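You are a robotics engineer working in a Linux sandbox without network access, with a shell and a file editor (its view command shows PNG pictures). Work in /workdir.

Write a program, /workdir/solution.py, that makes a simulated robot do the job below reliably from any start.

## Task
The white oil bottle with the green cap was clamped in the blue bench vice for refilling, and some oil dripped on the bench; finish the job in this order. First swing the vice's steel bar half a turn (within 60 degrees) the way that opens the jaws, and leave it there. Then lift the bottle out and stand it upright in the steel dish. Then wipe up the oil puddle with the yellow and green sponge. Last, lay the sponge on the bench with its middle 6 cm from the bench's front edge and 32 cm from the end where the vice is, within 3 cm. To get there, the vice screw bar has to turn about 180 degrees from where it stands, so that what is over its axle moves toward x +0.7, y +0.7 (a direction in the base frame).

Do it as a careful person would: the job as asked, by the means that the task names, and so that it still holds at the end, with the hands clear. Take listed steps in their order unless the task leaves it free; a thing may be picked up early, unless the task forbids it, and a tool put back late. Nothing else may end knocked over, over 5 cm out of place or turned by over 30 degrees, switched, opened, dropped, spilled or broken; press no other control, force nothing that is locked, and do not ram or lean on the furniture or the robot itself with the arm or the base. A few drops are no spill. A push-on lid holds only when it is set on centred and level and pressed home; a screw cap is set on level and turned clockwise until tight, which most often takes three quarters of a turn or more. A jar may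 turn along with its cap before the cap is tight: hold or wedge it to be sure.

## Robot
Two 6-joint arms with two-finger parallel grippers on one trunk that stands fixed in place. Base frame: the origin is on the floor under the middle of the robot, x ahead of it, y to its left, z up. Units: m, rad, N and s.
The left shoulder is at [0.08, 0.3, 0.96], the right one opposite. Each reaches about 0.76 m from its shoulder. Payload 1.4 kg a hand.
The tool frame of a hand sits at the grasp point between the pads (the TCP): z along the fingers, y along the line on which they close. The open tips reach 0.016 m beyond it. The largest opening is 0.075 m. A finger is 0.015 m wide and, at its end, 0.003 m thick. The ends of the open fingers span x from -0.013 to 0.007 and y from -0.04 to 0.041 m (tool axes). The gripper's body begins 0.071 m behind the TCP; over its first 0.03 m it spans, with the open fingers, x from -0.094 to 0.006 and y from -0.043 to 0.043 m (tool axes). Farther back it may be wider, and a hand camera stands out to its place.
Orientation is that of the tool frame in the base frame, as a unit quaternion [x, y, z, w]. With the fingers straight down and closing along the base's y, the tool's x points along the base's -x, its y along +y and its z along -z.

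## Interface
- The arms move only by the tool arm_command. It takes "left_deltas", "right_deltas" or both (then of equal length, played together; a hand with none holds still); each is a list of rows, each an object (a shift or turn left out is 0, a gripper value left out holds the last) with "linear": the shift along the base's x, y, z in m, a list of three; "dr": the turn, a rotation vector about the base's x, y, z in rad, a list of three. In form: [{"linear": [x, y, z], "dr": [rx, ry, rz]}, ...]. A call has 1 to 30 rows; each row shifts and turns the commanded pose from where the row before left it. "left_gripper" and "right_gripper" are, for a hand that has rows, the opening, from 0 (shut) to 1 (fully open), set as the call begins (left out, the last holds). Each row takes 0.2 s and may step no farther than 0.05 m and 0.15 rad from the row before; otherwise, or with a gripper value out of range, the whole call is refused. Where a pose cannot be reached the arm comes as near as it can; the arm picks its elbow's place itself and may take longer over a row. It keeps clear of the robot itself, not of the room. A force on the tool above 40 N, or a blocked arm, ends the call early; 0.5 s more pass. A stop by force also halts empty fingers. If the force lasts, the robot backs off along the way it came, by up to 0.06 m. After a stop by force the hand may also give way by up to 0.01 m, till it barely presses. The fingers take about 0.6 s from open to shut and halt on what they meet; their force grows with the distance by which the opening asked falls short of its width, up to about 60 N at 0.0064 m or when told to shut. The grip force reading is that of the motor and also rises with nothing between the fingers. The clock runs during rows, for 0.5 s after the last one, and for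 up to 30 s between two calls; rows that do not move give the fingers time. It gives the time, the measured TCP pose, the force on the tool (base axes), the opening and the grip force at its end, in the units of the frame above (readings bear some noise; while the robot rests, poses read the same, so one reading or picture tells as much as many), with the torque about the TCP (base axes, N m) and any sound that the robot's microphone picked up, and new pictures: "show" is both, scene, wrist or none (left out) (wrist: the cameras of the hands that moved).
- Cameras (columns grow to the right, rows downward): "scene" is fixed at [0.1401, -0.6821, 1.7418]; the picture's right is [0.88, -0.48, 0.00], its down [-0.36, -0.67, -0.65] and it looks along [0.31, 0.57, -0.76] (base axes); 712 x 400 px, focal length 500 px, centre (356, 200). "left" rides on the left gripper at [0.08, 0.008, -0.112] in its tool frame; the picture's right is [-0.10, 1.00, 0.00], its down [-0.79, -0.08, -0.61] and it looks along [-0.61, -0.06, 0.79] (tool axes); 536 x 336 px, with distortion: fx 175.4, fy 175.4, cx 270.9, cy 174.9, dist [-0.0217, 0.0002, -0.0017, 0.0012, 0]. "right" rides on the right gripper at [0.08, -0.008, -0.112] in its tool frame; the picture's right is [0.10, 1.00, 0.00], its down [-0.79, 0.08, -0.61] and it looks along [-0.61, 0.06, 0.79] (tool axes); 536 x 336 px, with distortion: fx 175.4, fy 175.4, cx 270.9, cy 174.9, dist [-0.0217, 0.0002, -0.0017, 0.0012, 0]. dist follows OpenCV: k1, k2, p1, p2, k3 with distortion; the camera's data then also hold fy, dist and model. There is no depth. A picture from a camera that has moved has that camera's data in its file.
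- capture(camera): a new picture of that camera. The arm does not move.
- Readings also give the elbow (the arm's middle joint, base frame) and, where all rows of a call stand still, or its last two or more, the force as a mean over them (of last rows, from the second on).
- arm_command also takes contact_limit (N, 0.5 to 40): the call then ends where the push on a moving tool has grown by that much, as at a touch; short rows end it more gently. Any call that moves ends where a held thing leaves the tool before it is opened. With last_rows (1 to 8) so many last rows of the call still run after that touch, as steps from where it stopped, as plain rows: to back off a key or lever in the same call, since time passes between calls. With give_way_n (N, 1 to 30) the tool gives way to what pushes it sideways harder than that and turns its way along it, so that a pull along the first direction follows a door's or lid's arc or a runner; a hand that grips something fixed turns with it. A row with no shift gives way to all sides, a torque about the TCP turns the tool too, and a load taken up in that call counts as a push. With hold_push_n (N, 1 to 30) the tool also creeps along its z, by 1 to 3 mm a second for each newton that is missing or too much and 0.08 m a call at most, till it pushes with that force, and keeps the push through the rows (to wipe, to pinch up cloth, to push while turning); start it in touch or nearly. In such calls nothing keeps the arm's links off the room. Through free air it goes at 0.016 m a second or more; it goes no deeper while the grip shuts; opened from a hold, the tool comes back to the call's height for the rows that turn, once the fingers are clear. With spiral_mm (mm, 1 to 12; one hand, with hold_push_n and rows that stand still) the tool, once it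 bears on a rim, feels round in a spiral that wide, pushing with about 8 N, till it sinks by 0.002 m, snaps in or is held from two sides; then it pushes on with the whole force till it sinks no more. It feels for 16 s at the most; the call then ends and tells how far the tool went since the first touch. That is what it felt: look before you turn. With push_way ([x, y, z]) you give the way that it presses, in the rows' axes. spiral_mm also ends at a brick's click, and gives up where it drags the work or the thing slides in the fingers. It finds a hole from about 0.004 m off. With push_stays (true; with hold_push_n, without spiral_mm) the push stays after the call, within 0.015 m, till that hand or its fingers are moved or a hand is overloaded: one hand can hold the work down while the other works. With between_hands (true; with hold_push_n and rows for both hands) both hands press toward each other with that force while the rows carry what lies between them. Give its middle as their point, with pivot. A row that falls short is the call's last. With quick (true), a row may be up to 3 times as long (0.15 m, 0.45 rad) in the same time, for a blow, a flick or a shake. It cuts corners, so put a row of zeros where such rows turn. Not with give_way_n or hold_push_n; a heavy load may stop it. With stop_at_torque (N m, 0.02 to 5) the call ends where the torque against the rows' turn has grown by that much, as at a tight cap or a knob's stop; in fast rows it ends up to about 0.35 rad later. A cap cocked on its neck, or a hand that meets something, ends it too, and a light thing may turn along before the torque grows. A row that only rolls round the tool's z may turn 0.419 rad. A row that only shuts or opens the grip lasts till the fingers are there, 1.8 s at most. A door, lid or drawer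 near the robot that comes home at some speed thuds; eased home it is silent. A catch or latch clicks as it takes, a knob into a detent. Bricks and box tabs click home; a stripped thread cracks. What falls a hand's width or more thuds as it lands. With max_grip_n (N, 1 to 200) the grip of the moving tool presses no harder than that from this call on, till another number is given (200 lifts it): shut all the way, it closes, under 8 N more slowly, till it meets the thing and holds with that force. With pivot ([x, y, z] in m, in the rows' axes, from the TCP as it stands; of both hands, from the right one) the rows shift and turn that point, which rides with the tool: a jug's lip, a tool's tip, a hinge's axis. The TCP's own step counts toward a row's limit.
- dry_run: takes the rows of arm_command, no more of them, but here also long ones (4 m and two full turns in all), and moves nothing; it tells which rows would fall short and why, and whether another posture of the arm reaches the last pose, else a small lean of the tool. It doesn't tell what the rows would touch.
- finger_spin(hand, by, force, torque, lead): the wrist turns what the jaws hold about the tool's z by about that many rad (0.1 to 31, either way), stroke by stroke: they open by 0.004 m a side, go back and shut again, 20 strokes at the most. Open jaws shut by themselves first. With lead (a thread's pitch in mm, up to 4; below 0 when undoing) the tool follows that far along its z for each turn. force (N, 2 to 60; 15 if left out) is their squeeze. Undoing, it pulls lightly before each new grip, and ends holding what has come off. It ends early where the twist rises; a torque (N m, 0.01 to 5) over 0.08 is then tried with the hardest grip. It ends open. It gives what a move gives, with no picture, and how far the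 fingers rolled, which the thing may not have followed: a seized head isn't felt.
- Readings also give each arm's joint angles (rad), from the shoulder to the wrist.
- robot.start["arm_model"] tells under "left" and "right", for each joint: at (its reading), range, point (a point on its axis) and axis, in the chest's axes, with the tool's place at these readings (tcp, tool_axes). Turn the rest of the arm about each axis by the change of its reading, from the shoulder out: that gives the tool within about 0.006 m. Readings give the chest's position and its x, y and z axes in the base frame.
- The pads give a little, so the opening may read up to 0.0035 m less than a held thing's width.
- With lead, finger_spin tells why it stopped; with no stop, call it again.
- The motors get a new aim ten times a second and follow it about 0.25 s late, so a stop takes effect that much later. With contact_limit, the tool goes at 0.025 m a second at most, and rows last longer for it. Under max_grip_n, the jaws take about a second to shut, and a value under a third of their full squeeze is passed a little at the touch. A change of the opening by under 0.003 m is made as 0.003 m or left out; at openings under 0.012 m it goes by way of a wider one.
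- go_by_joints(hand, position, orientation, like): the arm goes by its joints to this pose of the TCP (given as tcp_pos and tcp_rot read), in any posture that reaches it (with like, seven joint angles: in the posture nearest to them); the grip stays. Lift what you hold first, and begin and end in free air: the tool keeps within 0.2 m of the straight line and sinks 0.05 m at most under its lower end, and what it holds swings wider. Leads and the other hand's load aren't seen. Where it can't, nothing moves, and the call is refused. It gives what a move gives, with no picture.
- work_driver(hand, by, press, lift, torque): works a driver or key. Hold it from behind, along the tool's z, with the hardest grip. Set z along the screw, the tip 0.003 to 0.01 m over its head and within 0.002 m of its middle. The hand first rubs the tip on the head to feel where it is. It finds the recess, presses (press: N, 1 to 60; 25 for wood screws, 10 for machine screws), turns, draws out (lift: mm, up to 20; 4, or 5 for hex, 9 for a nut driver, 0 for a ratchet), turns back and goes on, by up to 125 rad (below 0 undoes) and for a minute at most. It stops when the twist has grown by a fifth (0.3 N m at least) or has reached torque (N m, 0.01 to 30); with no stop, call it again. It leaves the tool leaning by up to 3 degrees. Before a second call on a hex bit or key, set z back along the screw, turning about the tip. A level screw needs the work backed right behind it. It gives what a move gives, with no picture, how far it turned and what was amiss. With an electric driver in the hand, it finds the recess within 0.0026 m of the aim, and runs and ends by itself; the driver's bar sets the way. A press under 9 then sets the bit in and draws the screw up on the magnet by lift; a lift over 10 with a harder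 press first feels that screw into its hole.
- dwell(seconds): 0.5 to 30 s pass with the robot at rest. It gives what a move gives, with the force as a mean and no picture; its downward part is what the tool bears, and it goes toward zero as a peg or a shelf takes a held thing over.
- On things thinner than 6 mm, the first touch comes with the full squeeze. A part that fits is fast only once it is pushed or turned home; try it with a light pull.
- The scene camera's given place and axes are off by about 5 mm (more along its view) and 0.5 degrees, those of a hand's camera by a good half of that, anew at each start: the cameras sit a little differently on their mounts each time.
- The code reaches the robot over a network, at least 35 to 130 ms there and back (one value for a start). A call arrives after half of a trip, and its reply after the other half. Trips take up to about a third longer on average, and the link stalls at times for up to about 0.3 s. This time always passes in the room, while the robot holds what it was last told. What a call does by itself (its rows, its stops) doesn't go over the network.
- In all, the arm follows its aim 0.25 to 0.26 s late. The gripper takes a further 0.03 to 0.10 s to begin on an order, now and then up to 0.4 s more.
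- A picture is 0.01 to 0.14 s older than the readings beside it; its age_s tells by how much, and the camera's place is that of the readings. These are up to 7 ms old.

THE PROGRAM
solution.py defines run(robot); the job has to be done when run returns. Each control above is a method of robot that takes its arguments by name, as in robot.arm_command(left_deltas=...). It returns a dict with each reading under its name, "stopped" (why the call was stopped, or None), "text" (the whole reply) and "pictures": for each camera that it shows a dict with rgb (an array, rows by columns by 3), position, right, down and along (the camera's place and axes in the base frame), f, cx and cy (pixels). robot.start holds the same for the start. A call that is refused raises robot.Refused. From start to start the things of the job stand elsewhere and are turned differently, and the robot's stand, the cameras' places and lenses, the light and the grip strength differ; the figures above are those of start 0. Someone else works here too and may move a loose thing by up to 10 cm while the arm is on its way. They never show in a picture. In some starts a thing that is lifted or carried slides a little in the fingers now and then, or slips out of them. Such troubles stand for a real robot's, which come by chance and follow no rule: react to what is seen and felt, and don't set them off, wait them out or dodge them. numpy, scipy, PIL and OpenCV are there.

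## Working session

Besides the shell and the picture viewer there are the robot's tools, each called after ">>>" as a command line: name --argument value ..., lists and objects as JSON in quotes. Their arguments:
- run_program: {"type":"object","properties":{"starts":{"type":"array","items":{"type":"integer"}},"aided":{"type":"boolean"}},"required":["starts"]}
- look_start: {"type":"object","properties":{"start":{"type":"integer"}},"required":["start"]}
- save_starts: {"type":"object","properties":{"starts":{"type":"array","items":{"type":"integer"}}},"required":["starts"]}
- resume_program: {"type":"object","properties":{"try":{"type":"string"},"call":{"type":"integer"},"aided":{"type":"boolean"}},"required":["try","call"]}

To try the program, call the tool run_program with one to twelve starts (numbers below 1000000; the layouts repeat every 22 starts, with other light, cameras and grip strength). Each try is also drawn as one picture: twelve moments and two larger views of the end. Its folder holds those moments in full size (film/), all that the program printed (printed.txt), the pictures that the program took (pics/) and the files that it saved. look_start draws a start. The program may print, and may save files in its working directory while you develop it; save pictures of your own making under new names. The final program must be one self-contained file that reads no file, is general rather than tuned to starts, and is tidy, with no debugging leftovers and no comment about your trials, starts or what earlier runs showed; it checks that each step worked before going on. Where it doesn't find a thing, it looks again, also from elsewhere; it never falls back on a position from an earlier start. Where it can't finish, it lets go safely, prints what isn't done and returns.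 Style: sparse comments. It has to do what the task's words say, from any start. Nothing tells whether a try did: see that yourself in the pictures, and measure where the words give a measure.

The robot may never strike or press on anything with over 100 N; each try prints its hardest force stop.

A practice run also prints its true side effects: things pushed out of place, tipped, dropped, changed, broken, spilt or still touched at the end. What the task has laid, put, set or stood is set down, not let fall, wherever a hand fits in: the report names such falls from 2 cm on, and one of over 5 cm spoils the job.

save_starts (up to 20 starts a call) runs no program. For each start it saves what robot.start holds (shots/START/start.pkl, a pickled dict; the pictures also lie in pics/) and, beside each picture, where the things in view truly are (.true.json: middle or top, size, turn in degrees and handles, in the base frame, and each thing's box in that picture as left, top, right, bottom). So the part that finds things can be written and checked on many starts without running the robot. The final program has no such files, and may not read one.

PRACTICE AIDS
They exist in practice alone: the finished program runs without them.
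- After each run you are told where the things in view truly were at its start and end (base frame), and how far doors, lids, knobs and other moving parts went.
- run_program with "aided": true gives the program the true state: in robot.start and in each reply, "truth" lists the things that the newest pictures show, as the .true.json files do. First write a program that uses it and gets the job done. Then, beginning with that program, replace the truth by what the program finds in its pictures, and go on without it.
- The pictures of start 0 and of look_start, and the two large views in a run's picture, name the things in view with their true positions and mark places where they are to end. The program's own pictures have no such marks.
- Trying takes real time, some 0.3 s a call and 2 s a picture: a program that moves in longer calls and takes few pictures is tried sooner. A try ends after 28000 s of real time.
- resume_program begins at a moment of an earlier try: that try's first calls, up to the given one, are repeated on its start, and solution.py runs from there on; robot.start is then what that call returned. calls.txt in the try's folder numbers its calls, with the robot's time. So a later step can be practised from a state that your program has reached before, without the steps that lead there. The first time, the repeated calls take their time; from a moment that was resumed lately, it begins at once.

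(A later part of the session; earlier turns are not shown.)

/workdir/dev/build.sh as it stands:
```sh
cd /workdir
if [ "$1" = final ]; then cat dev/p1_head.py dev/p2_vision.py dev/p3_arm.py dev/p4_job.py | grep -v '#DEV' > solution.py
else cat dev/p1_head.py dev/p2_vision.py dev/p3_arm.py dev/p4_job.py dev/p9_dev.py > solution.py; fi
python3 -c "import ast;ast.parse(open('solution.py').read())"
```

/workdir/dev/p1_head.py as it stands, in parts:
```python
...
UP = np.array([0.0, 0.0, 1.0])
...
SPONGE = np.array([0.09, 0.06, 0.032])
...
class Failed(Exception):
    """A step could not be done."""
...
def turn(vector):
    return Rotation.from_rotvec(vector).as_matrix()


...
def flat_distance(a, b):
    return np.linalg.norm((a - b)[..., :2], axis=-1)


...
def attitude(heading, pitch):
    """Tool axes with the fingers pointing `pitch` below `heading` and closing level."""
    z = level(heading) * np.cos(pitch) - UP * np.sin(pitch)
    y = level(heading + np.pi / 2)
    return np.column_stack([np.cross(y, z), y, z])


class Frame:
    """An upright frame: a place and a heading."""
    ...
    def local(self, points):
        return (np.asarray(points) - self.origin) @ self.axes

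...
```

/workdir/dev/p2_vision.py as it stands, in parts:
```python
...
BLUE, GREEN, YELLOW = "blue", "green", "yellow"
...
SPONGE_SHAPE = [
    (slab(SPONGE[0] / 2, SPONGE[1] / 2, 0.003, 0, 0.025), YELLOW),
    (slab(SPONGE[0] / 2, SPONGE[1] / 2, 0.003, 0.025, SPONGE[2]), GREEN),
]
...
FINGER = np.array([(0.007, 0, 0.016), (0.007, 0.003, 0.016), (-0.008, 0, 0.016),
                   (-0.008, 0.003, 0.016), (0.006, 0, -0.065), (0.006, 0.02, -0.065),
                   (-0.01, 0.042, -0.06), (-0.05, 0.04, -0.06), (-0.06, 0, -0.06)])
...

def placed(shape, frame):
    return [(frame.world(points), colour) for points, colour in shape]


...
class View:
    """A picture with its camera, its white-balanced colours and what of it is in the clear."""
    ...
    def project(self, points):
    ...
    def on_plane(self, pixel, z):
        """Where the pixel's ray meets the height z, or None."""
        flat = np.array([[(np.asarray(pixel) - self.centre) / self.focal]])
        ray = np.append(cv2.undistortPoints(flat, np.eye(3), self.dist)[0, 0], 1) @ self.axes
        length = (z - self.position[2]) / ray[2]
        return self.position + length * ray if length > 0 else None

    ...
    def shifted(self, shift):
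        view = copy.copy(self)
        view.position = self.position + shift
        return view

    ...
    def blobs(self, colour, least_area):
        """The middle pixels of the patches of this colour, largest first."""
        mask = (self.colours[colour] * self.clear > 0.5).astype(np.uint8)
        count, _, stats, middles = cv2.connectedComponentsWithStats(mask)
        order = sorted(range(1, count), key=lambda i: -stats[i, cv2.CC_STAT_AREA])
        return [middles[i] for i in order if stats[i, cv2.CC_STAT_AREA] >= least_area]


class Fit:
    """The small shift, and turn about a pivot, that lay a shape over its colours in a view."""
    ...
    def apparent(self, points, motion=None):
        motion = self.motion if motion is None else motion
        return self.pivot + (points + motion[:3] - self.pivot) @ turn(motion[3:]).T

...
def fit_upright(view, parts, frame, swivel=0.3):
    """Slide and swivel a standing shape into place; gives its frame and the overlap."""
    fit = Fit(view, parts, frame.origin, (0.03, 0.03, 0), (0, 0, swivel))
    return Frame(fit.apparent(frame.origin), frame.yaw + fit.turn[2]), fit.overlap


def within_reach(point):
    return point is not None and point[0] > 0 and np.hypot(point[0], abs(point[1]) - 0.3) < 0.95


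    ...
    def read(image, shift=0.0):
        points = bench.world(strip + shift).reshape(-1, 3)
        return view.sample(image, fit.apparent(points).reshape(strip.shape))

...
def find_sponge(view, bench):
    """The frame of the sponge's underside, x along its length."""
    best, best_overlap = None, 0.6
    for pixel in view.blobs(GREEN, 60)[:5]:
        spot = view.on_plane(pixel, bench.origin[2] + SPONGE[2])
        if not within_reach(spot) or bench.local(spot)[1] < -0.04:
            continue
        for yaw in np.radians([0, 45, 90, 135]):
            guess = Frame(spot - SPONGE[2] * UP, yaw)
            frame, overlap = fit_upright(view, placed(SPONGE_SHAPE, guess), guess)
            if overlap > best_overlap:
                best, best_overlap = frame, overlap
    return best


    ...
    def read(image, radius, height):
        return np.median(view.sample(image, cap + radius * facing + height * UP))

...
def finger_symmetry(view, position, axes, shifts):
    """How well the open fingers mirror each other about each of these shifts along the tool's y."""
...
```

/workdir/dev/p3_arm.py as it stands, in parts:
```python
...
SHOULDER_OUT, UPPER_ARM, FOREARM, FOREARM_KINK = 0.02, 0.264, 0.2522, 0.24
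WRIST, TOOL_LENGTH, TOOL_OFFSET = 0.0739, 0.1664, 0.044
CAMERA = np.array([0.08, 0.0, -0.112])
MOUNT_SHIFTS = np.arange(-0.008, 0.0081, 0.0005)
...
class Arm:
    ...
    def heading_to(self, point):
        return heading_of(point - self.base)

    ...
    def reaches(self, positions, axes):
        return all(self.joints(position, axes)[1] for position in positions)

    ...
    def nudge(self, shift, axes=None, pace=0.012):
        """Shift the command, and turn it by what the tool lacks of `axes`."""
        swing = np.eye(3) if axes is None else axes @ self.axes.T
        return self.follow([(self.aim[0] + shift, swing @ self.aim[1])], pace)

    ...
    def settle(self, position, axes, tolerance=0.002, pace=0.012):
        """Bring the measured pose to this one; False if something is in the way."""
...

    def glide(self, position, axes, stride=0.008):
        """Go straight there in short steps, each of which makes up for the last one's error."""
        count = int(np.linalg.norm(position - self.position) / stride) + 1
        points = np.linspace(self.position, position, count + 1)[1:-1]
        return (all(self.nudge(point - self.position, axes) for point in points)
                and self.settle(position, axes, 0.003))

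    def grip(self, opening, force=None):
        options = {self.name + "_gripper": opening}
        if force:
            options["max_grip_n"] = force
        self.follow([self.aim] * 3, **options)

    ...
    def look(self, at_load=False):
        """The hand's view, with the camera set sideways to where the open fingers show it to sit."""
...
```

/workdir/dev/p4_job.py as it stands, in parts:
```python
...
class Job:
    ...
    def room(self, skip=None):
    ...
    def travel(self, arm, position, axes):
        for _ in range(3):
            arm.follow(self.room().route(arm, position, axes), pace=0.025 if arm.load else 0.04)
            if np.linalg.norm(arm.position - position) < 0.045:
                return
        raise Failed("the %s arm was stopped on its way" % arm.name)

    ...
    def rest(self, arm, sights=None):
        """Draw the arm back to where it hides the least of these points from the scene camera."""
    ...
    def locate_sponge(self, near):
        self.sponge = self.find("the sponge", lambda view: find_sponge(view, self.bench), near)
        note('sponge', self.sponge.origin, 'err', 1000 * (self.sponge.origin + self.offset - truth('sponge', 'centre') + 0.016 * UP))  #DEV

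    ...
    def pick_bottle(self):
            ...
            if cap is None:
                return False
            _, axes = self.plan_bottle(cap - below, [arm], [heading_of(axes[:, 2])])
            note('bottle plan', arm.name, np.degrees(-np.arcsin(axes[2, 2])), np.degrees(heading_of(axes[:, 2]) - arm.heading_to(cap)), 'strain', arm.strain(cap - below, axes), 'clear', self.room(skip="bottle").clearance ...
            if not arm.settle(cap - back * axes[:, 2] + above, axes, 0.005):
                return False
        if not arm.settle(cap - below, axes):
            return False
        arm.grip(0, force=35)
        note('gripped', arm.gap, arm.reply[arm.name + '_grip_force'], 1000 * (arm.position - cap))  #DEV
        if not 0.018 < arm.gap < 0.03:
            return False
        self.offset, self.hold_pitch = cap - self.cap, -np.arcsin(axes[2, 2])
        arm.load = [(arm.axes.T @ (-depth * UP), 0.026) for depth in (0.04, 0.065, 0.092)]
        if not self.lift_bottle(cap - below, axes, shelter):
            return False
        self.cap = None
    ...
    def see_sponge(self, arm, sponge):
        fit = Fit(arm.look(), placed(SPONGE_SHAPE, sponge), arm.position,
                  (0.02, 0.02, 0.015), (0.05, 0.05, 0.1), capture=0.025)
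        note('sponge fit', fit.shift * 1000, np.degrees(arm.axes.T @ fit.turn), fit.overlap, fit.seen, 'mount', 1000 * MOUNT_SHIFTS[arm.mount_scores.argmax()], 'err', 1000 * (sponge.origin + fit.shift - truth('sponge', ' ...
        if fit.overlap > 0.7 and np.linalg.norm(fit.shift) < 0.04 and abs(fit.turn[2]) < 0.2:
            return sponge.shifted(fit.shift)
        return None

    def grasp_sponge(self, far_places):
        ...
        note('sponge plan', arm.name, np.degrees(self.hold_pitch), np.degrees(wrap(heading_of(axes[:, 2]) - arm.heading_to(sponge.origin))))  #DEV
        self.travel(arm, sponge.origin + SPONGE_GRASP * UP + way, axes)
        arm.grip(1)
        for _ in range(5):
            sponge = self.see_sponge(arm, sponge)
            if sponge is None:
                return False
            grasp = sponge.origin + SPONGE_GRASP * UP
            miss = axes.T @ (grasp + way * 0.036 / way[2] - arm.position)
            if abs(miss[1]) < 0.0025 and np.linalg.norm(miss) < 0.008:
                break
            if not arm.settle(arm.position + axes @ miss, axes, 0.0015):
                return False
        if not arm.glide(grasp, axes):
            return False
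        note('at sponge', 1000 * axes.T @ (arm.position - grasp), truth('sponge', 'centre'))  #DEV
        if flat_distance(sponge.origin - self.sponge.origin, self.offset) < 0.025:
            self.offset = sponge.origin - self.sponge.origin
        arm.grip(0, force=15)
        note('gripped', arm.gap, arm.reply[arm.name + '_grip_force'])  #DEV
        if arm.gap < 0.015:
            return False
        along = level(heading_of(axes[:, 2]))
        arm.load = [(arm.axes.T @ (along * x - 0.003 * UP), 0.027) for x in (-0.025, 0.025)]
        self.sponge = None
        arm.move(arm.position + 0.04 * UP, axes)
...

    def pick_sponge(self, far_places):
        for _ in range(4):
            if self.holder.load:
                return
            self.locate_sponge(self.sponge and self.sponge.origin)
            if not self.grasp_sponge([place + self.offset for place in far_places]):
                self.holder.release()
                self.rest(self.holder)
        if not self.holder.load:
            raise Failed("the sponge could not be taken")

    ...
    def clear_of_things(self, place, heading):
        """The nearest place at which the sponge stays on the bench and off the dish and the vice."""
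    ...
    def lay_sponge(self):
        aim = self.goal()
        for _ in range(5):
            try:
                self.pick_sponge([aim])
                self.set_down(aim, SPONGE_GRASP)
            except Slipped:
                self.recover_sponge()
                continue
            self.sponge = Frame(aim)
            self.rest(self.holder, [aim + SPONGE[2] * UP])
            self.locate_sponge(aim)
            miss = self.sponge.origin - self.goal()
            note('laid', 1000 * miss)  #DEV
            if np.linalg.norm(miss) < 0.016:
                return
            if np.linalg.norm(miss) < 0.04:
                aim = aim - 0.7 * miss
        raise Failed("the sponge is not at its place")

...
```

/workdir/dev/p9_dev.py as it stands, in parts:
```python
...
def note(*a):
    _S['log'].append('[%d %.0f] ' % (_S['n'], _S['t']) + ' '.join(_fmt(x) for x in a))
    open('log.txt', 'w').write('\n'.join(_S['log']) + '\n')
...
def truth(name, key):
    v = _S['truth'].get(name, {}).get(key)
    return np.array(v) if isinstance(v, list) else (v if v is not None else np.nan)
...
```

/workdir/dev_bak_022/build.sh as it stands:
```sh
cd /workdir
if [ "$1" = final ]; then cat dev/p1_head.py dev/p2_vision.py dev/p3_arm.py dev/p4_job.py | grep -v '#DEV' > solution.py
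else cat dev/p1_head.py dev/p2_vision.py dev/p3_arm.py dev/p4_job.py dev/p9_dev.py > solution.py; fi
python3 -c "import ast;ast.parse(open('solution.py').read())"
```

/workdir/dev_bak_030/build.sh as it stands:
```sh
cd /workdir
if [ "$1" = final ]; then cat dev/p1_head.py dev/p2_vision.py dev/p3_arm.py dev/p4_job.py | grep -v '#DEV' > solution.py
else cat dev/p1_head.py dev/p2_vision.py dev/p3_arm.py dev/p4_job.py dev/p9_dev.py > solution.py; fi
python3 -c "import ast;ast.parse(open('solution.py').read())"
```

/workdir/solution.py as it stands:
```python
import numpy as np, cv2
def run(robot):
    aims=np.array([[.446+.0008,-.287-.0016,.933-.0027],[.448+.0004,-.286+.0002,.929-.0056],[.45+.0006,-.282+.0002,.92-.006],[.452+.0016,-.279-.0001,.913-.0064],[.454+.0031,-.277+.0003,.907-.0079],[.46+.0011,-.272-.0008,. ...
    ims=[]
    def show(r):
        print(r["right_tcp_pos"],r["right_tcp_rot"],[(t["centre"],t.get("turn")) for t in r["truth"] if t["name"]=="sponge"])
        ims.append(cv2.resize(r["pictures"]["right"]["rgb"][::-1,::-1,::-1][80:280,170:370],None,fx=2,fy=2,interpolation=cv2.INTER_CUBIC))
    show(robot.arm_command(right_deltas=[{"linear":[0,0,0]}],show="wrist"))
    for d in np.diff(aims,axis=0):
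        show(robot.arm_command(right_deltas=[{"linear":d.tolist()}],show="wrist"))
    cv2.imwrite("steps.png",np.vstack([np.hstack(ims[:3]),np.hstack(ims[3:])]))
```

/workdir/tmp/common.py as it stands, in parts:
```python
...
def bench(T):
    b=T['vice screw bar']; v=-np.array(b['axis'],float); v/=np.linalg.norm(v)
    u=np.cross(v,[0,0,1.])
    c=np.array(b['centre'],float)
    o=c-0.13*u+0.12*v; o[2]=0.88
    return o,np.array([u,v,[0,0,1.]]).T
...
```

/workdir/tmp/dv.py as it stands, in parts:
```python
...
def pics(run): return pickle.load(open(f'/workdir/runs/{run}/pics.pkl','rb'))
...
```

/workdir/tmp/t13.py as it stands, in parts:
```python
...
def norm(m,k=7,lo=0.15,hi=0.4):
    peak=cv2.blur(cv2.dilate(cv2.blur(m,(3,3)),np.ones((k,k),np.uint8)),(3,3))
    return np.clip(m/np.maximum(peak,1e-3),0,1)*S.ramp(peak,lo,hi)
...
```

View /workdir/runs/034_start71/steps.png

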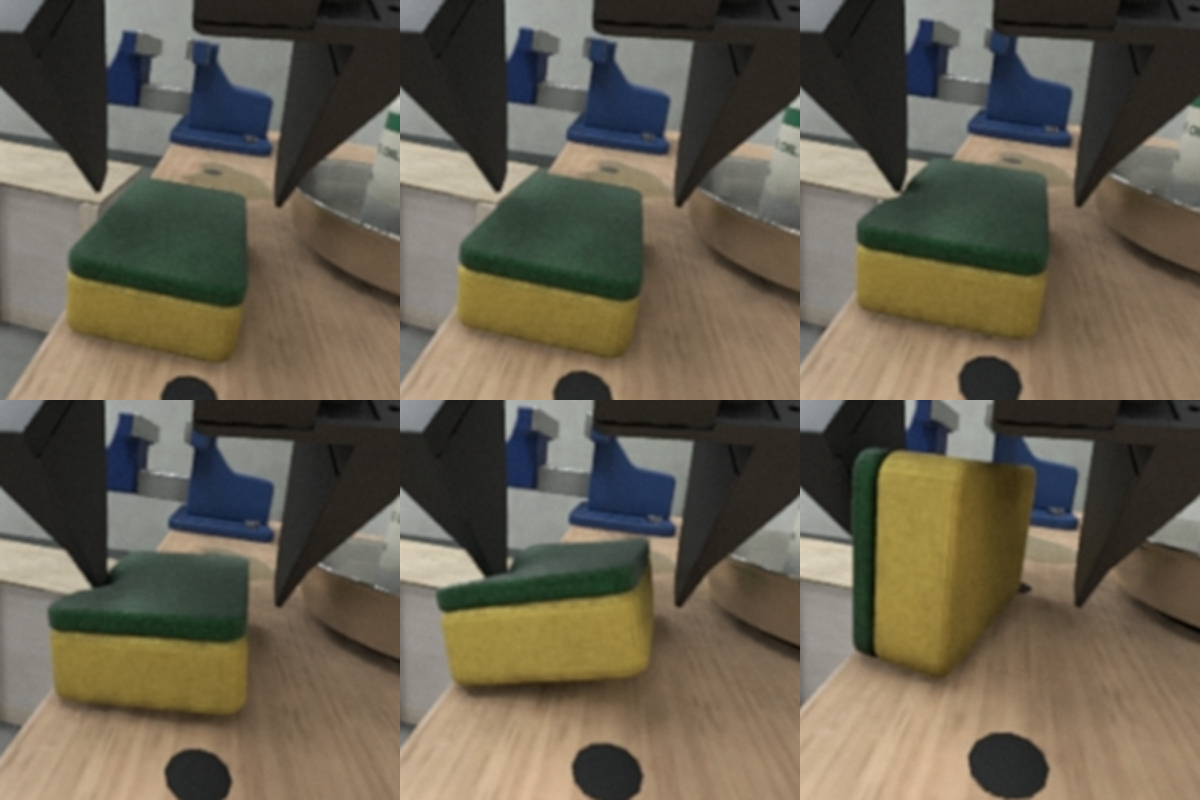

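```bash
cd /workdir && sh dev/build.sh && cat > tmp/t30.py <<'EOF'
import sys,pickle,numpy as np,cv2
sys.path.insert(0,'/workdir')
import solution as S
from solution import *
S.note=lambda *a:None
P=pickle.load(open('/workdir/runs/%s/pics.pkl'%sys.argv[1],'rb'))
ims=[]
score={'left':-0.02*(MOUNT_SHIFTS/0.005)**2,'right':-0.02*(MOUNT_SHIFTS/0.005)**2}
for cam,tag,pic,st,tr in P:
    if cam=='scene': continue
    pos,axes,gap,load=st['arms'][cam]
    v=View(pic)
    if gap>0.07:
        s=finger_symmetry(v,pos,axes,MOUNT_SHIFTS); score[cam]=score[cam]+s
        print(tag,'own best',MOUNT_SHIFTS[s.argmax()],s.max().round(3),'cum',MOUNT_SHIFTS[score[cam].argmax()])
    if not tag.startswith('see_sponge'): continue
    m=MOUNT_SHIFTS[score[cam].argmax()]
    v=v.shifted(-m*axes[:,1])
    j=st['job']; sp=Frame(j['sponge'][0]+j['offset'],j['sponge'][1])
    for spread in ((0.05,0.05,0.1),(0.2,0.2,0.2)):
        fit=Fit(v,placed(SPONGE_SHAPE,sp),pos,(0.02,0.02,0.015),spread,0.025)
        top=fit.apparent(sp.origin+SPONGE[2]*UP)
        print('  shift',fit.shift*1000,'turn',np.degrees(axes.T@fit.turn),fit.overlap,'top in tool',1000*axes.T@(top-pos),'TCP-centre lateral',1000*axes[:,1]@(sp.origin+fit.shift-pos))
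    im=cv2.resize(pic['rgb'][:,:,::-1],None,fx=4,fy=4,interpolation=cv2.INTER_CUBIC)
    def px(p): return np.round((v.project(p)+0.5)*4-0.5).astype(np.int32)
    for pts,c in placed(SPONGE_SHAPE,sp): cv2.polylines(im,[cv2.convexHull(px(fit.apparent(pts)))],True,(0,0,255),1)
    for side in (-1,1):
        f=(FINGER+(0,gap/2,0))*(1,side,1)
        cv2.polylines(im,[cv2.convexHull(px(pos+f@axes.T))],True,(0,255,255),1)
    ims.append(im[::-1,::-1][300:1100,680:1480])
cv2.imwrite('/workdir/tmp/v.png',np.hstack(ims[-2:]))
EOF
cd tmp && python3 t30.py 031_start71
```

```text
see_cap 59 own best 0.0020000000000000087 0.251 cum 0.0020000000000000087
see_cap 62 own best 0.0020000000000000087 0.261 cum 0.0020000000000000087
views 97 own best 0.0015000000000000083 0.072 cum 0.0020000000000000087
see_sponge 104 own best 0.0015000000000000083 0.165 cum 0.0020000000000000087
  shift [-7.202   8.8451  1.4586] turn [-5.4507  2.8123  5.1111] 0.90044147 top in tool [-0.8366 18.6408 73.5227] TCP-centre lateral 11.916805877238355
  shift [-6.1821  7.999   2.0874] turn [-6.5178  3.3055  5.1074] 0.89357287 top in tool [-0.6553 18.639  72.9197] TCP-centre lateral 10.59959178141794
see_sponge 108 own best 0.0015000000000000083 0.194 cum 0.0020000000000000087
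  shift [-11.4732   7.7249   2.3144] turn [-3.1721  2.7486  5.1637] 0.9087551 top in tool [ 1.3023  3.8962 32.162 ] TCP-centre lateral 2.048754915304375
  shift [-11.398    7.92     2.1185] turn [-3.0178  2.5921  5.1116] 0.9085732 top in tool [ 1.1781  3.9057 32.441 ] TCP-centre lateral 2.139152602417911
views 162 own best 0.002500000000000009 0.153 cum 0.0020000000000000087
views 167 own best 0.0020000000000000087 0.155 cum 0.0020000000000000087
views 172 own best 0.0015000000000000083 0.164 cum 0.0020000000000000087
views 177 own best 0.0020000000000000087 0.236 cum 0.0020000000000000087
views 182 own best 0.0015000000000000083 0.181 cum 0.0020000000000000087
```

View /workdir/tmp/v.png

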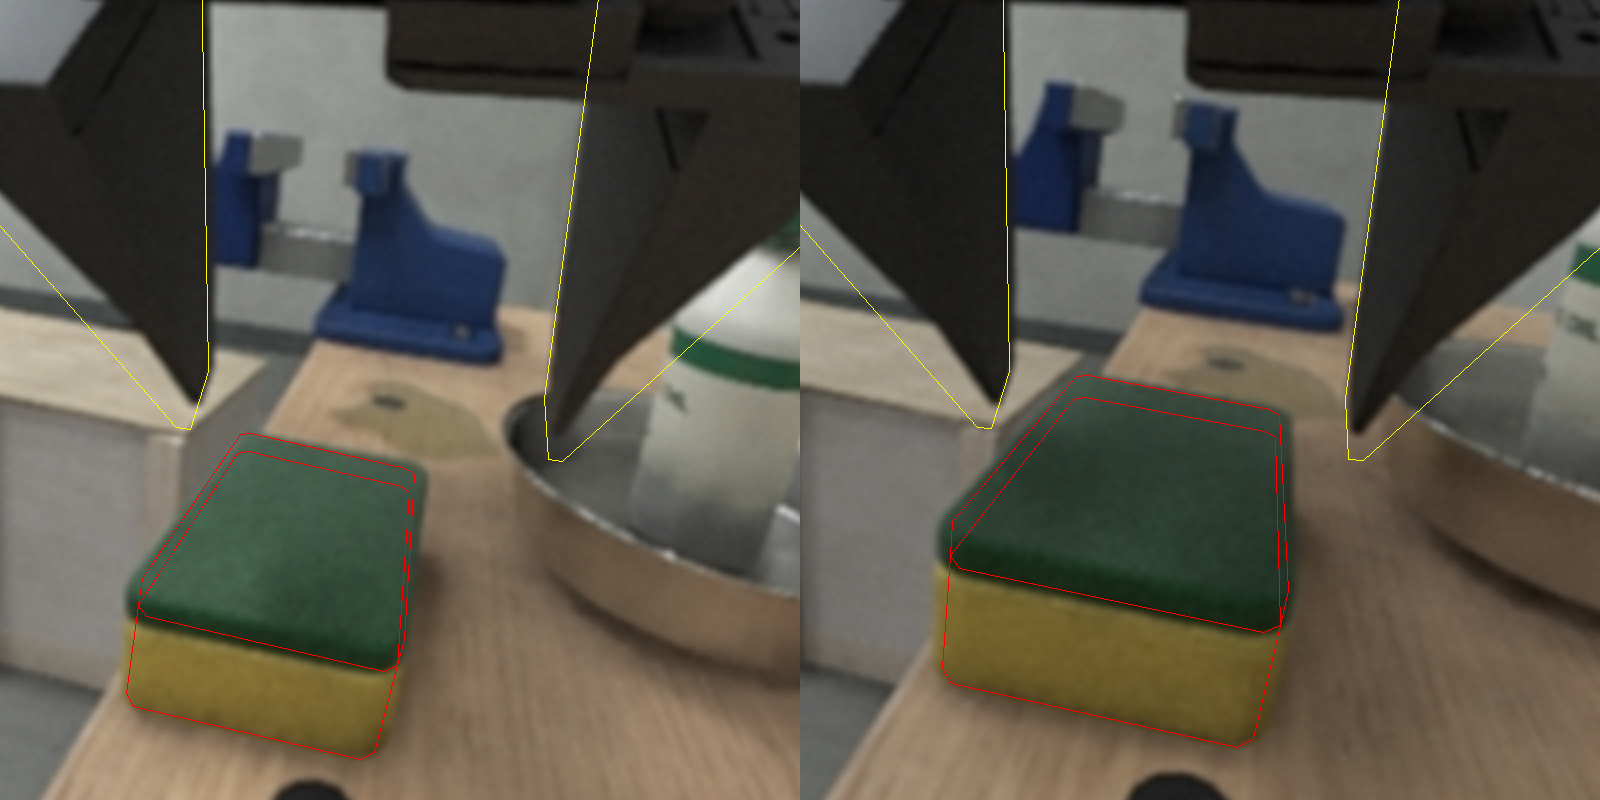

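```bash
cd /workdir && python3 - <<'EOF'
import glob,json,collections
c=collections.Counter()
for f in glob.glob('shots/*/pics/*scene*.true.json'):
    d=json.load(open(f))
    things=d if isinstance(d,list) else d.get('things',d)
    for t in (things.values() if isinstance(things,dict) else things):
        if isinstance(t,dict) and t.get('name')=='sponge': c[str(t.get('size'))]+=1; last=t
print(c,last)
EOF
grep -h "sponge fit" runs/03*/log.txt runs/028*/log.txt | sed 's/  */ /g; s/\[ /[/g; s/err.*//' | cut -d' ' -f5-13 | awk 'NR%2==0' | head -30
```

```text
Counter({'None': 120}) {'name': 'sponge', 'centre': [0.445, -0.356, 0.896], 'corners': [[0.499, -0.353, 0.883], [0.463, -0.305, 0.883], [0.391, -0.358, 0.897], [0.427, -0.406, 0.883]], 'top_z': 0.912, 'box': [230, 221, 273, 270]}
[-1.479 -1.415 0.024] [-2.6 1. 0.8] 0.910 1.000 mount
[-1.5 7.1 -2.1] [-1.8 1.7 -2. ] 0.892 1.000
[-7.7 2.8 3.1] [-2.9 1.3 1.1] 0.921 1.000 mount
[-7.2 8.8 1.5] [-5.5 2.8 5.1] 0.900 1.000 mount
[-3.5 -1.4 -0.5] [-5.4 0.8 0.5] 0.901 1.000 mount
[-0.302 -0.477 -0.036] [-3.3 0.3 0.1] 0.906 1.000 mount
[-2.7 2.6 -0.3] [-2.4 0.6 -0.1] 0.902 1.000 mount
[1.2 -4. -13.2] [-3.1 1.7 -0.1] 0.889 1.000 mount
[-0.294 0.744 -0.022] [-0.115 0.677 -1.756] 0.905 1.000 mount
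[-1.363 1.058 -0.932] [-4.9 1.7 -2.8] 0.916 1.000 mount
[-1.4 3.4 -1.1] [-0.483 1.697 -0.276] 0.884 1.000 mount
[0.258 0.613 0.105] [-0.119 1.68 -0.178] 0.876 1.000 mount
[-1.9 3.6 -0. ] [-1.892 1.77 1.994] 0.900 1.000
[-11.3 6.5 7.6] [3.2 2.3 -0.2] 0.934 1.000 mount
[-2.2 -2.2 -2.2] [-1.58 -0.306 1.508] 0.915 1.000 mount
[9.9 4.9 0.9] [3.4 1.3 1.5] 0.896 1.000 mount
[0.667 -0.334 -0.437] [1.5 0.7 2.1] 0.898 1.000 mount
[-0.846 -0.046 -0.387] [-2.1 1.1 1.5] 0.917 1.000 mount
[-1.346 0.389 -0.451] [-2. 1. 0.4] 0.920 1.000 mount
[-0.317 -1.756 -1.338] [2.1 2.2 -1.3] 0.904 1.000 mount
[-0.8 3.6 -1.6] [-1.775 -1.31 -0.963] 0.914 1.000 mount
[6.3 -0.5 -0. ] [3.2 2.3 2.7] 0.907 1.000
[-5. -5.5 -7. ] [-4.1 1.2 -2.2] 0.909 1.000
[-0.367 -0.641 0.821] [-1.9 0.4 -3.1] 0.915 1.000 mount
[-1.8 2.8 -0.5] [-2.2 2. 0.8] 0.912 1.000 mount
[4.6 -11. -19.8] [1.662 -1.713 -0.862] 0.915 1.000 mount
```

```bash
cd /workdir && python3 - <<'EOF'
import glob,re,numpy as np
n=0
for f in sorted(glob.glob('runs/*/log.txt')):
    run=f.split('/')[1]
    if run[:3] in('017','021','023'): continue
    t=open(f).read()
    v=lambda s:np.array([float(x) for x in s.split()])
    m=re.search(r'survey .* dish \[([^\]]*)\] sponge \[([^\]]*)\]',t)
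    if not m: continue
    n+=1
    d0,s0=v(m[1]),v(m[2])
    ds=[np.linalg.norm(v(x)-d0) for x in re.findall(r'\] dish \[([^\]]*)\]',t)]
    ss=[np.linalg.norm(v(x)-s0) for x in re.findall(r'\] sponge \[([^\]]*)\]',t)][:-1]
    fits=[np.linalg.norm(v(x)[:2]) for x in re.findall(r'sponge fit \[([^\]]*)\]',t)]
    if max(ds+[0])>0.012 or max(ss+[0])>0.012 or max(fits+[0])>22: print(run,np.round(ds,3),np.round(ss,3),np.round(fits))
print(n)
EOF
grep -B12 -m2 "SLIPPED" runs/014_start53/log.txt | tail -13 | sed 's/  */ /g' | cut -c1-130; grep survey runs/014_start53/log.txt runs/028_start1036/log.txt | cut -c1-100
```

```text
008_start19 [0. 0.] [0.] [27.  4.]
018_start64 [0. 0.] [0. 0.] [24.  8.  1.]
82
[70 106] . right [0.648 0.009 1.071] lead [ 0.5 2.8 -6.4] gap 0.0749 gf 0.000 F [-8.1, -5.4, -2.1]
[71 109] . right [0.648 0.009 1.071] lead [ 1.5 2.5 -6.3] gap 0.0220 gf 30.600 F [-5.2, -3.0, -0.3]
[71 109] gripped 0.022 30.600 [-0.983 0.148 0.845]
[72 110] . right [0.642 0.001 1.073] lead [-3. -1.5 14.1] gap 0.0220 gf 30.600 F [7.8, 4.4, 0.3]
[72 110] lift [-6.9 -7.4 2.5] lead [-3. -1.5 14.1] 0.935 0.022 [ 0.636 -0.004 1.004]
[73 113] . right [ 0.625 -0.016 1.112] lead [-2.3 0.5 18.6] gap 0.0220 gf 31.200 F [7.9, 3.9, 2.0]
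[73 113] lift [-23.6 -24.7 41.5] lead [-2.3 0.5 18.6] 0.972 0.022 [ 0.621 -0.02 1.043]
[74 114] . right [ 0.61 -0.028 1.141] lead [-2.6 -1.8 16.9] gap 0.0220 gf 31.200 F [4.0, 1.6, -0.1]
[74 114] lift [-38.9 -36.7 70.6] lead [-2.6 -1.8 16.9] 0.990 0.022 [ 0.606 -0.031 1.073]
[75 116] SOUND heard thud
[75 116] NEWKEYS {'stopped in row 5 (right hand)': 'the held thing left the tool; the commanded pose is now the measured one', 'he
[75 116] STOPPED stopped in row 5 (right hand): the held thing left the tool; the commanded pose is now the measured one
[75 116] SLIPPED [ 0.596 -0.044 1.168] 0.000
runs/014_start53/log.txt:[5 11] survey [ 0.674 -0.008  0.88 ] -135.202 front -0.002 dish [ 0.586 -0.
runs/028_start1036/log.txt:[7 10] survey [0.475 0.183 0.88 ] -90.206 front -0.001 dish [ 0.666 -0.11
```

```bash
cd /workdir && grep -n "SPONGE_SHAPE\|find_sponge\|self.sponge\b" dev/p[1-4]*.py | grep -v "#DEV" | cut -c1-150; cat dev/x_drop.py; grep -n "class Frame" -B2 dev/p*.py | head -3; grep -n "^# ---" dev/p[1-4]*.py
```

```text
dev/p2_vision.py:50:SPONGE_SHAPE = [
dev/p2_vision.py:385:def find_sponge(view, bench):
dev/p2_vision.py:394:            frame, overlap = fit_upright(view, placed(SPONGE_SHAPE, guess), guess)
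dev/p4_job.py:16:        self.bench = self.front = self.end = self.dish = self.cap = self.sponge = None
dev/p4_job.py:31:        if self.sponge is not None:
dev/p4_job.py:32:            things["sponge"] = self.sponge.origin + self.offset, 0.045, SPONGE[2]
dev/p4_job.py:124:        self.sponge = self.find("the sponge", lambda view: find_sponge(view, self.bench), near)
dev/p4_job.py:141:        self.dish, self.sponge = find_dish(view, self.bench), find_sponge(view, self.bench)
dev/p4_job.py:437:        fit = Fit(arm.look(), placed(SPONGE_SHAPE, sponge), arm.position,
dev/p4_job.py:445:        sponge = self.sponge.shifted(self.offset)
dev/p4_job.py:464:        if flat_distance(sponge.origin - self.sponge.origin, self.offset) < 0.025:
dev/p4_job.py:465:            self.offset = sponge.origin - self.sponge.origin
dev/p4_job.py:472:        self.sponge = None
dev/p4_job.py:480:            self.locate_sponge(self.sponge and self.sponge.origin)
dev/p4_job.py:489:        self.sponge = Frame(np.r_[(arm.position - self.offset)[:2], BENCH_Z])
dev/p4_job.py:605:            self.sponge = Frame(aim)
dev/p4_job.py:608:            miss = self.sponge.origin - self.goal()


# practice only: stage a drop while something is carried
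import sys
PLAN = dict(what='bottle', shares=[0.0, 0.15, 0.35, 0.55, 0.8, 0.99])
_getattr = spy.__getattr__
def _staged(s, k):
    g = _getattr(s, k)
    if k != 'arm_command': return g
    def h(**kw):
        job = _S.get('job'); names = []
        f = sys._getframe(1)
        while f: names.append(f.f_code.co_name); f = f.f_back
        if job and job.holder and job.holder.load and 'travel' in names and PLAN['step'] in names and not _S.get('dropped'):
            _S['dropped'] = True
            key = job.holder.name + '_deltas'; rows = kw[key]
            share = PLAN['shares'][int(s.start['pictures']['scene']['rgb'].sum()) % len(PLAN['shares'])]
            n = int(share * len(rows))
            if n: g(**{key: rows[:n]})
            note('STAGED DROP', share, n, len(rows))
            g(**{key: [{}] * 2, job.holder.name + '_gripper': min(1, job.holder.gap / 0.075 + PLAN['extra'])})
            return g(**{key: rows[n:n + 2] + [{}] * 3, job.holder.name + '_gripper': 0})
        return g(**kw)
    return h
spy.__getattr__ = _staged
dev/p1_head.py-67-
dev/p1_head.py-68-
dev/p1_head.py:69:class Frame:
dev/p2_vision.py:2:# ---------------------------------------------------------------- shapes
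dev/p2_vision.py:81:# ---------------------------------------------------------------- seeing
dev/p3_arm.py:3:# ---------------------------------------------------------------- moving
dev/p4_job.py:3:# ---------------------------------------------------------------- the job
```

```bash
cd /workdir && cat > tmp/sub.py <<'EOF'
def sub(path, pairs):
    s=open('/workdir/'+path).read()
    for a,b in pairs:
        assert s.count(a)==1,(path,a,s.count(a))
        s=s.replace(a,b)
    open('/workdir/'+path,'w').write(s)
EOF
cd tmp && python3 - <<'EOF'
from sub import sub
sub('dev/p2_vision.py',[
('''def placed(shape, frame):
''','''class Sponge(Frame):
    """The place under the sponge's middle, x along its length; rolled by 90 degrees, green faces -y."""

    def __init__(self, origin, yaw=0.0, roll=0):
        super().__init__(origin, yaw)
        self.roll, self.on_edge = roll, roll == 90
        self.height = SPONGE[1] if self.on_edge else SPONGE[2]

    def shifted(self, shift):
        return Sponge(self.origin + shift, self.yaw, self.roll)

    def parts(self, eye):
        """From back to front as seen from `eye`."""
        rolled = turn((np.radians(self.roll), 0, 0))
        parts = [((points - SPONGE[2] / 2 * UP) @ rolled.T + self.height / 2 * UP, colour)
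                 for points, colour in SPONGE_SHAPE]
        return sorted(placed(parts, self), key=lambda part: -np.linalg.norm(part[0].mean(axis=0) - eye))


def placed(shape, frame):
'''),
('''    """The frame of the sponge's underside, x along its length."""
    best, best_overlap = None, 0.6
    for pixel in view.blobs(GREEN, 60)[:5]:
        spot = view.on_plane(pixel, bench.origin[2] + SPONGE[2])
        if not within_reach(spot) or bench.local(spot)[1] < -0.04:
            continue
        for yaw in np.radians([0, 45, 90, 135]):
            guess = Frame(spot - SPONGE[2] * UP, yaw)
            frame, overlap = fit_upright(view, placed(SPONGE_SHAPE, guess), guess)
            if overlap > best_overlap:
                best, best_overlap = frame, overlap
    return best
''','''    """The sponge, lying on either face or standing on a long edge."""
    best, best_overlap = None, 0.6
    for roll, colour in ((0, GREEN), (180, YELLOW), (90, YELLOW), (90, GREEN)):
        for pixel in view.blobs(colour, 60)[:5]:
            spot = view.on_plane(pixel, bench.origin[2] + SPONGE[2])
            if not within_reach(spot) or bench.local(spot)[1] < -0.04:
                continue
            for yaw in np.radians(np.arange(0, 360 if roll == 90 else 180, 45)):
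                guess = Sponge(spot - SPONGE[2] * UP, yaw, roll)
                frame, overlap = fit_upright(view, guess.parts(view.position), guess)
                if overlap > best_overlap:
                    best, best_overlap = Sponge(frame.origin, frame.yaw, roll), overlap
        note('find_sponge', roll, colour, best and best.roll, best_overlap)  #DEV
        if best_overlap > 0.8:
            break
    return best
'''),
])
sub('dev/p3_arm.py',[
('''    def glide(self, position, axes, stride=0.008):
        """Go straight there in short steps, each of which makes up for the last one's error."""
        count = int(np.linalg.norm(position - self.position) / stride) + 1
        points = np.linspace(self.position, position, count + 1)[1:-1]
        return (all(self.nudge(point - self.position, axes) for point in points)
                and self.settle(position, axes, 0.003))
''','''    def glide(self, start, end, axes, stride=0.008):
        """Go along this line in short steps, each of which makes up for the last one's error."""
        count = int(np.linalg.norm(end - start) / stride) + 1
        points = np.linspace(start, end, count + 1)[1:-1]
        return (all(self.nudge(point - self.position, axes) for point in points)
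                and self.settle(end, axes, 0.003))
'''),
("WRIST, TOOL_LENGTH, TOOL_OFFSET = 0.0739, 0.1664, 0.044\n","WRIST, TOOL_LENGTH, TOOL_OFFSET, FINGERTIP = 0.0739, 0.1664, 0.044, 0.016\n"),
])
sub('dev/p4_job.py',[
("self.sponge.origin + self.offset, 0.045, SPONGE[2]\n","self.sponge.origin + self.offset, 0.045, self.sponge.height\n"),
('''        fit = Fit(arm.look(), placed(SPONGE_SHAPE, sponge), arm.position,
                  (0.02, 0.02, 0.015), (0.05, 0.05, 0.1), capture=0.025)
''','''        view, tips = arm.look(), arm.position + FINGERTIP * arm.axes[:, 2]
        fit = Fit(view, sponge.parts(view.position), tips, (0.02, 0.02, 0.015), (0.05, 0.05, 0.1), 0.025)
'''),
('''            miss = axes.T @ (grasp + way * 0.036 / way[2] - arm.position)
            if abs(miss[1]) < 0.0025 and np.linalg.norm(miss) < 0.008:
                break
            if not arm.settle(arm.position + axes @ miss, axes, 0.0015):
                return False
        if not arm.glide(grasp, axes):
''','''            hover = grasp + way * 0.036 / way[2]
            miss = axes.T @ (hover - arm.position)
            if abs(miss[1]) < 0.002 and np.linalg.norm(miss) < 0.008:
                break
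            if not arm.settle(hover, axes, 0.0015):
                return False
        note('hover miss', 1000 * miss)  #DEV
        if not arm.glide(hover, grasp, axes):
'''),
("        note('at sponge', 1000 * axes.T @ (arm.position - grasp), truth('sponge', 'centre'))  #DEV\n",
 "        note('at sponge', 1000 * axes.T @ (arm.position - grasp), truth('sponge', 'centre'))  #DEV\n        self.see_sponge(arm, sponge)  #DEV\n"),
('''    def pick_sponge(self, far_places):
        for _ in range(4):
            if self.holder.load:
                return
            self.locate_sponge(self.sponge and self.sponge.origin)
            if not self.grasp_sponge([place + self.offset for place in far_places]):
''','''    def tip_sponge(self):
        """Push the sponge over from its edge, to a side where there is room."""
        sponge = self.sponge

        def crowding(side):
            place = sponge.origin + (SPONGE[1] + SPONGE[2]) / 2 * side
            return flat_distance(self.clear_of_things(place, sponge.yaw), place)

        side = min(sponge.axes[:, 1], -sponge.axes[:, 1], key=crowding)
        top = sponge.origin + self.offset + sponge.height * UP
        path = [top + across * side + height * UP
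                for across, height in ((-0.04, 0.05), (-0.04, 0), (0.03, 0), (0.03, 0.05))]
        for pitch, arm in itertools.product(np.radians([56, 45, 70, 35]), self.arms):
            axes = attitude(arm.heading_to(top), pitch)
            if arm.reaches(path, axes):
                note('tip', arm.name, np.degrees(pitch), side @ sponge.axes[:, 1])  #DEV
                arm.grip(0)
                self.travel(arm, path[0], axes)
                for point in path[1:]:
                    arm.settle(point, axes, 0.005, pace=0.008)
                self.rest(arm)
                return
        raise Failed("the sponge is out of reach")

    def pick_sponge(self, far_places):
        for _ in range(5):
            if self.holder.load:
                return
            self.locate_sponge(self.sponge and self.sponge.origin)
            if self.sponge.on_edge:
                self.tip_sponge()
            elif not self.grasp_sponge([place + self.offset for place in far_places]):
'''),
("self.sponge = Frame(np.r_[","self.sponge = Sponge(np.r_["),
("self.sponge = Frame(aim)","self.sponge = Sponge(aim)"),
("            if np.linalg.norm(miss) < 0.016:\n","            if np.linalg.norm(miss) < 0.016 and not self.sponge.on_edge:\n"),
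("arm.grip(0, force=35)","arm.grip(0, force=200)"),
])
EOF
cd .. && sh dev/build.sh && cat > tmp/t31.py <<'EOF'
import sys,pickle,glob,time,numpy as np
sys.path.insert(0,'/workdir')
import solution as S
from solution import *
log=[]
S.note=lambda *a:log.append(a)
for d in sorted(sum([glob.glob('/workdir/runs/%s*/pics.pkl'%a) for a in sys.argv[1:]],[])):
    P=pickle.load(open(d,'rb')); out=[]
    for cam,tag,pic,st,tr in P:
        j=st['job']
        if not tag.startswith(('scene','views')) or j['bench'] is None: continue
        v=View(pic); bench=Frame(*j['bench'])
        if cam!='scene': v=v.shifted(-j['offset'])
        log.clear(); t=time.time(); s=find_sponge(v,bench)
        out.append('%s%s:%s'%(cam[0],tag.split()[1],'-' if s is None else '%d/%.2f'%(s.roll,log[-1][-1]))+('(%.0fs)'%(time.time()-t) if time.time()-t>3 else ''))
    print(d.split('/')[-2],' '.join(out))
EOF
cd tmp && python3 t31.py 031 022
```

```text
022_start40 s52:0/0.91 s53:0/0.91 s85:0/0.91 s86:0/0.91 s87:0/0.91 s88:0/0.91 r91:- s94:0/0.91 s134:- s137:- r140:90/0.72 s156:0/0.89
022_start42 s52:0/0.89 s53:0/0.88 s85:0/0.89 s86:0/0.89 s87:0/0.89 s88:0/0.88 r91:- s94:0/0.89 s134:0/0.60 r137:90/0.77 s153:0/0.82
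022_start43 s52:0/0.90 s53:0/0.90 s84:0/0.90 s85:0/0.90 s86:0/0.90 s87:0/0.90 r90:- s93:0/0.89 s129:- r132:90/0.70 s150:0/0.92
022_start44 s53:0/0.91 s54:0/0.92 s86:0/0.91 s87:0/0.92 s88:0/0.92 s89:0/0.91 r92:- s95:0/0.91 s136:- s139:- l142:- s159:0/0.89
022_start45 s54:0/0.88 s55:0/0.88 s89:0/0.89 s90:0/0.88 s91:0/0.89 s92:0/0.89 r95:- s98:0/0.89 s133:- r136:90/0.76 s154:0/0.88
022_start47 s52:0/0.88 s53:0/0.88 s84:0/0.88 s85:0/0.88 s86:0/0.88 s87:0/0.88 r90:0/0.98 s93:0/0.88 s125:- r128:180/0.65 s146:0/0.90
022_start55 s53:0/0.84 s54:0/0.84 s87:0/0.84 s88:0/0.85 s89:0/0.84 s90:0/0.84 r93:- s96:0/0.84 s131:- r134:90/0.74 s153:0/0.84
022_start59 s55:0/0.90 s56:0/0.90 s91:0/0.90 s92:0/0.90 s93:0/0.90 s94:0/0.90 r97:0/0.98 s100:0/0.90 s138:- r141:90/0.73 s157:0/0.91
022_start66 s54:0/0.91 s55:0/0.91 s88:0/0.91 s89:0/0.91 s90:0/0.91 s91:0/0.91 r94:- s97:0/0.91 s132:- s135:- l138:- s156:0/0.87
022_start67 s51:0/0.89 s52:0/0.89 s90:0/0.89 s91:0/0.89 s92:0/0.89 s93:0/0.89 r96:- s99:0/0.90 s138:- s141:- r144:90/0.73 s161:0/0.89
022_start69 s54:0/0.89 s55:0/0.90 s87:0/0.90 s88:0/0.90 s89:0/0.90 s90:0/0.90 r93:0/0.98 s96:0/0.90 s135:- s138:- r142:- s160:0/0.89
022_start70 s51:0/0.84 s52:0/0.84 s85:0/0.84 s86:0/0.84 s87:0/0.84 s88:0/0.84 r91:- s94:0/0.84 s131:0/0.61 r134:180/0.69 s151:0/0.78
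031_start71 s54:0/0.86 s55:0/0.87 s77:0/0.86 s91:0/0.86 s92:0/0.87 s93:0/0.86 s94:0/0.87 r97:- s100:0/0.87 s138:- l141:- s159:90/0.86 r162:90/0.82 r167:90/0.79 r172:90/0.80 r177:90/0.82 r182:90/0.84
031_start72 s54:0/0.90 s55:0/0.90 s82:0/0.91 r85:0/0.96 r90:0/0.92 r95:0/0.90
031_start73 s53:0/0.88 s54:0/0.88 s75:0/0.88 s76:0/0.87 s99:0/0.88 s113:0/0.88 s114:0/0.88 s115:0/0.88 s116:0/0.88 r119:0/0.98 s122:0/0.88 s163:- r166:180/0.60 s183:0/0.90
031_start74 s50:0/0.90 s51:0/0.90 s72:0/0.90 s87:0/0.91 s88:0/0.91 s89:0/0.91 s90:0/0.90 r93:0/0.97 s96:0/0.91 s135:- r138:180/0.71 s158:0/0.91
031_start75 s52:0/0.90 s53:0/0.90 s76:0/0.90 s92:0/0.91 s93:0/0.90 s94:0/0.90 s95:0/0.91 r98:0/0.94 s101:0/0.90 s140:0/0.61 r143:180/0.67 s159:0/0.91
031_start76 s54:0/0.86 s55:0/0.87 s90:0/0.86 s91:0/0.86 s114:0/0.86 s129:0/0.86 s130:0/0.86 s131:0/0.86 s132:0/0.87 r135:0/0.97 s138:0/0.86 s174:- l177:- s192:0/0.83
031_start77 s51:0/0.82 s52:0/0.81 s77:0/0.82 s91:0/0.82 s92:0/0.82 s93:0/0.82 s94:0/0.82 r97:- s100:0/0.82 s141:0/0.63 r144:90/0.72 s161:0/0.82
031_start78 s52:0/0.87 s53:0/0.87 s75:0/0.88 s90:0/0.87 s91:0/0.87 s92:0/0.87 s93:0/0.87 r96:0/0.96 s99:0/0.87 s139:0/0.60 r142:180/0.69 s160:0/0.82
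031_start79 s51:0/0.89 s52:0/0.89 s76:0/0.89 s91:0/0.89 s92:0/0.89 s93:0/0.89 s94:0/0.89 r97:- s100:0/0.89 s137:0/0.61 l140:- s159:0/0.91
031_start80 s53:0/0.86 s54:0/0.86 s75:0/0.86 s90:0/0.86 s91:0/0.86 s92:0/0.86 s93:0/0.86 r96:0/0.98 s99:0/0.85 s134:90/0.61 r137:90/0.74 s154:0/0.87
031_start85 s49:0/0.88 s50:0/0.88 s74:0/0.88 s88:0/0.88 s89:0/0.88 s90:0/0.88 s91:0/0.88 l94:0/0.90 s97:0/0.88 s135:- l138:0/0.65 s155:0/0.89
031_start90 s51:0/0.88 s52:0/0.88 s75:0/0.88 s91:0/0.88 s92:0/0.88 s93:0/0.88 s94:0/0.88 r97:0/0.92 s100:0/0.87 s133:- l136:- s154:0/0.80
```

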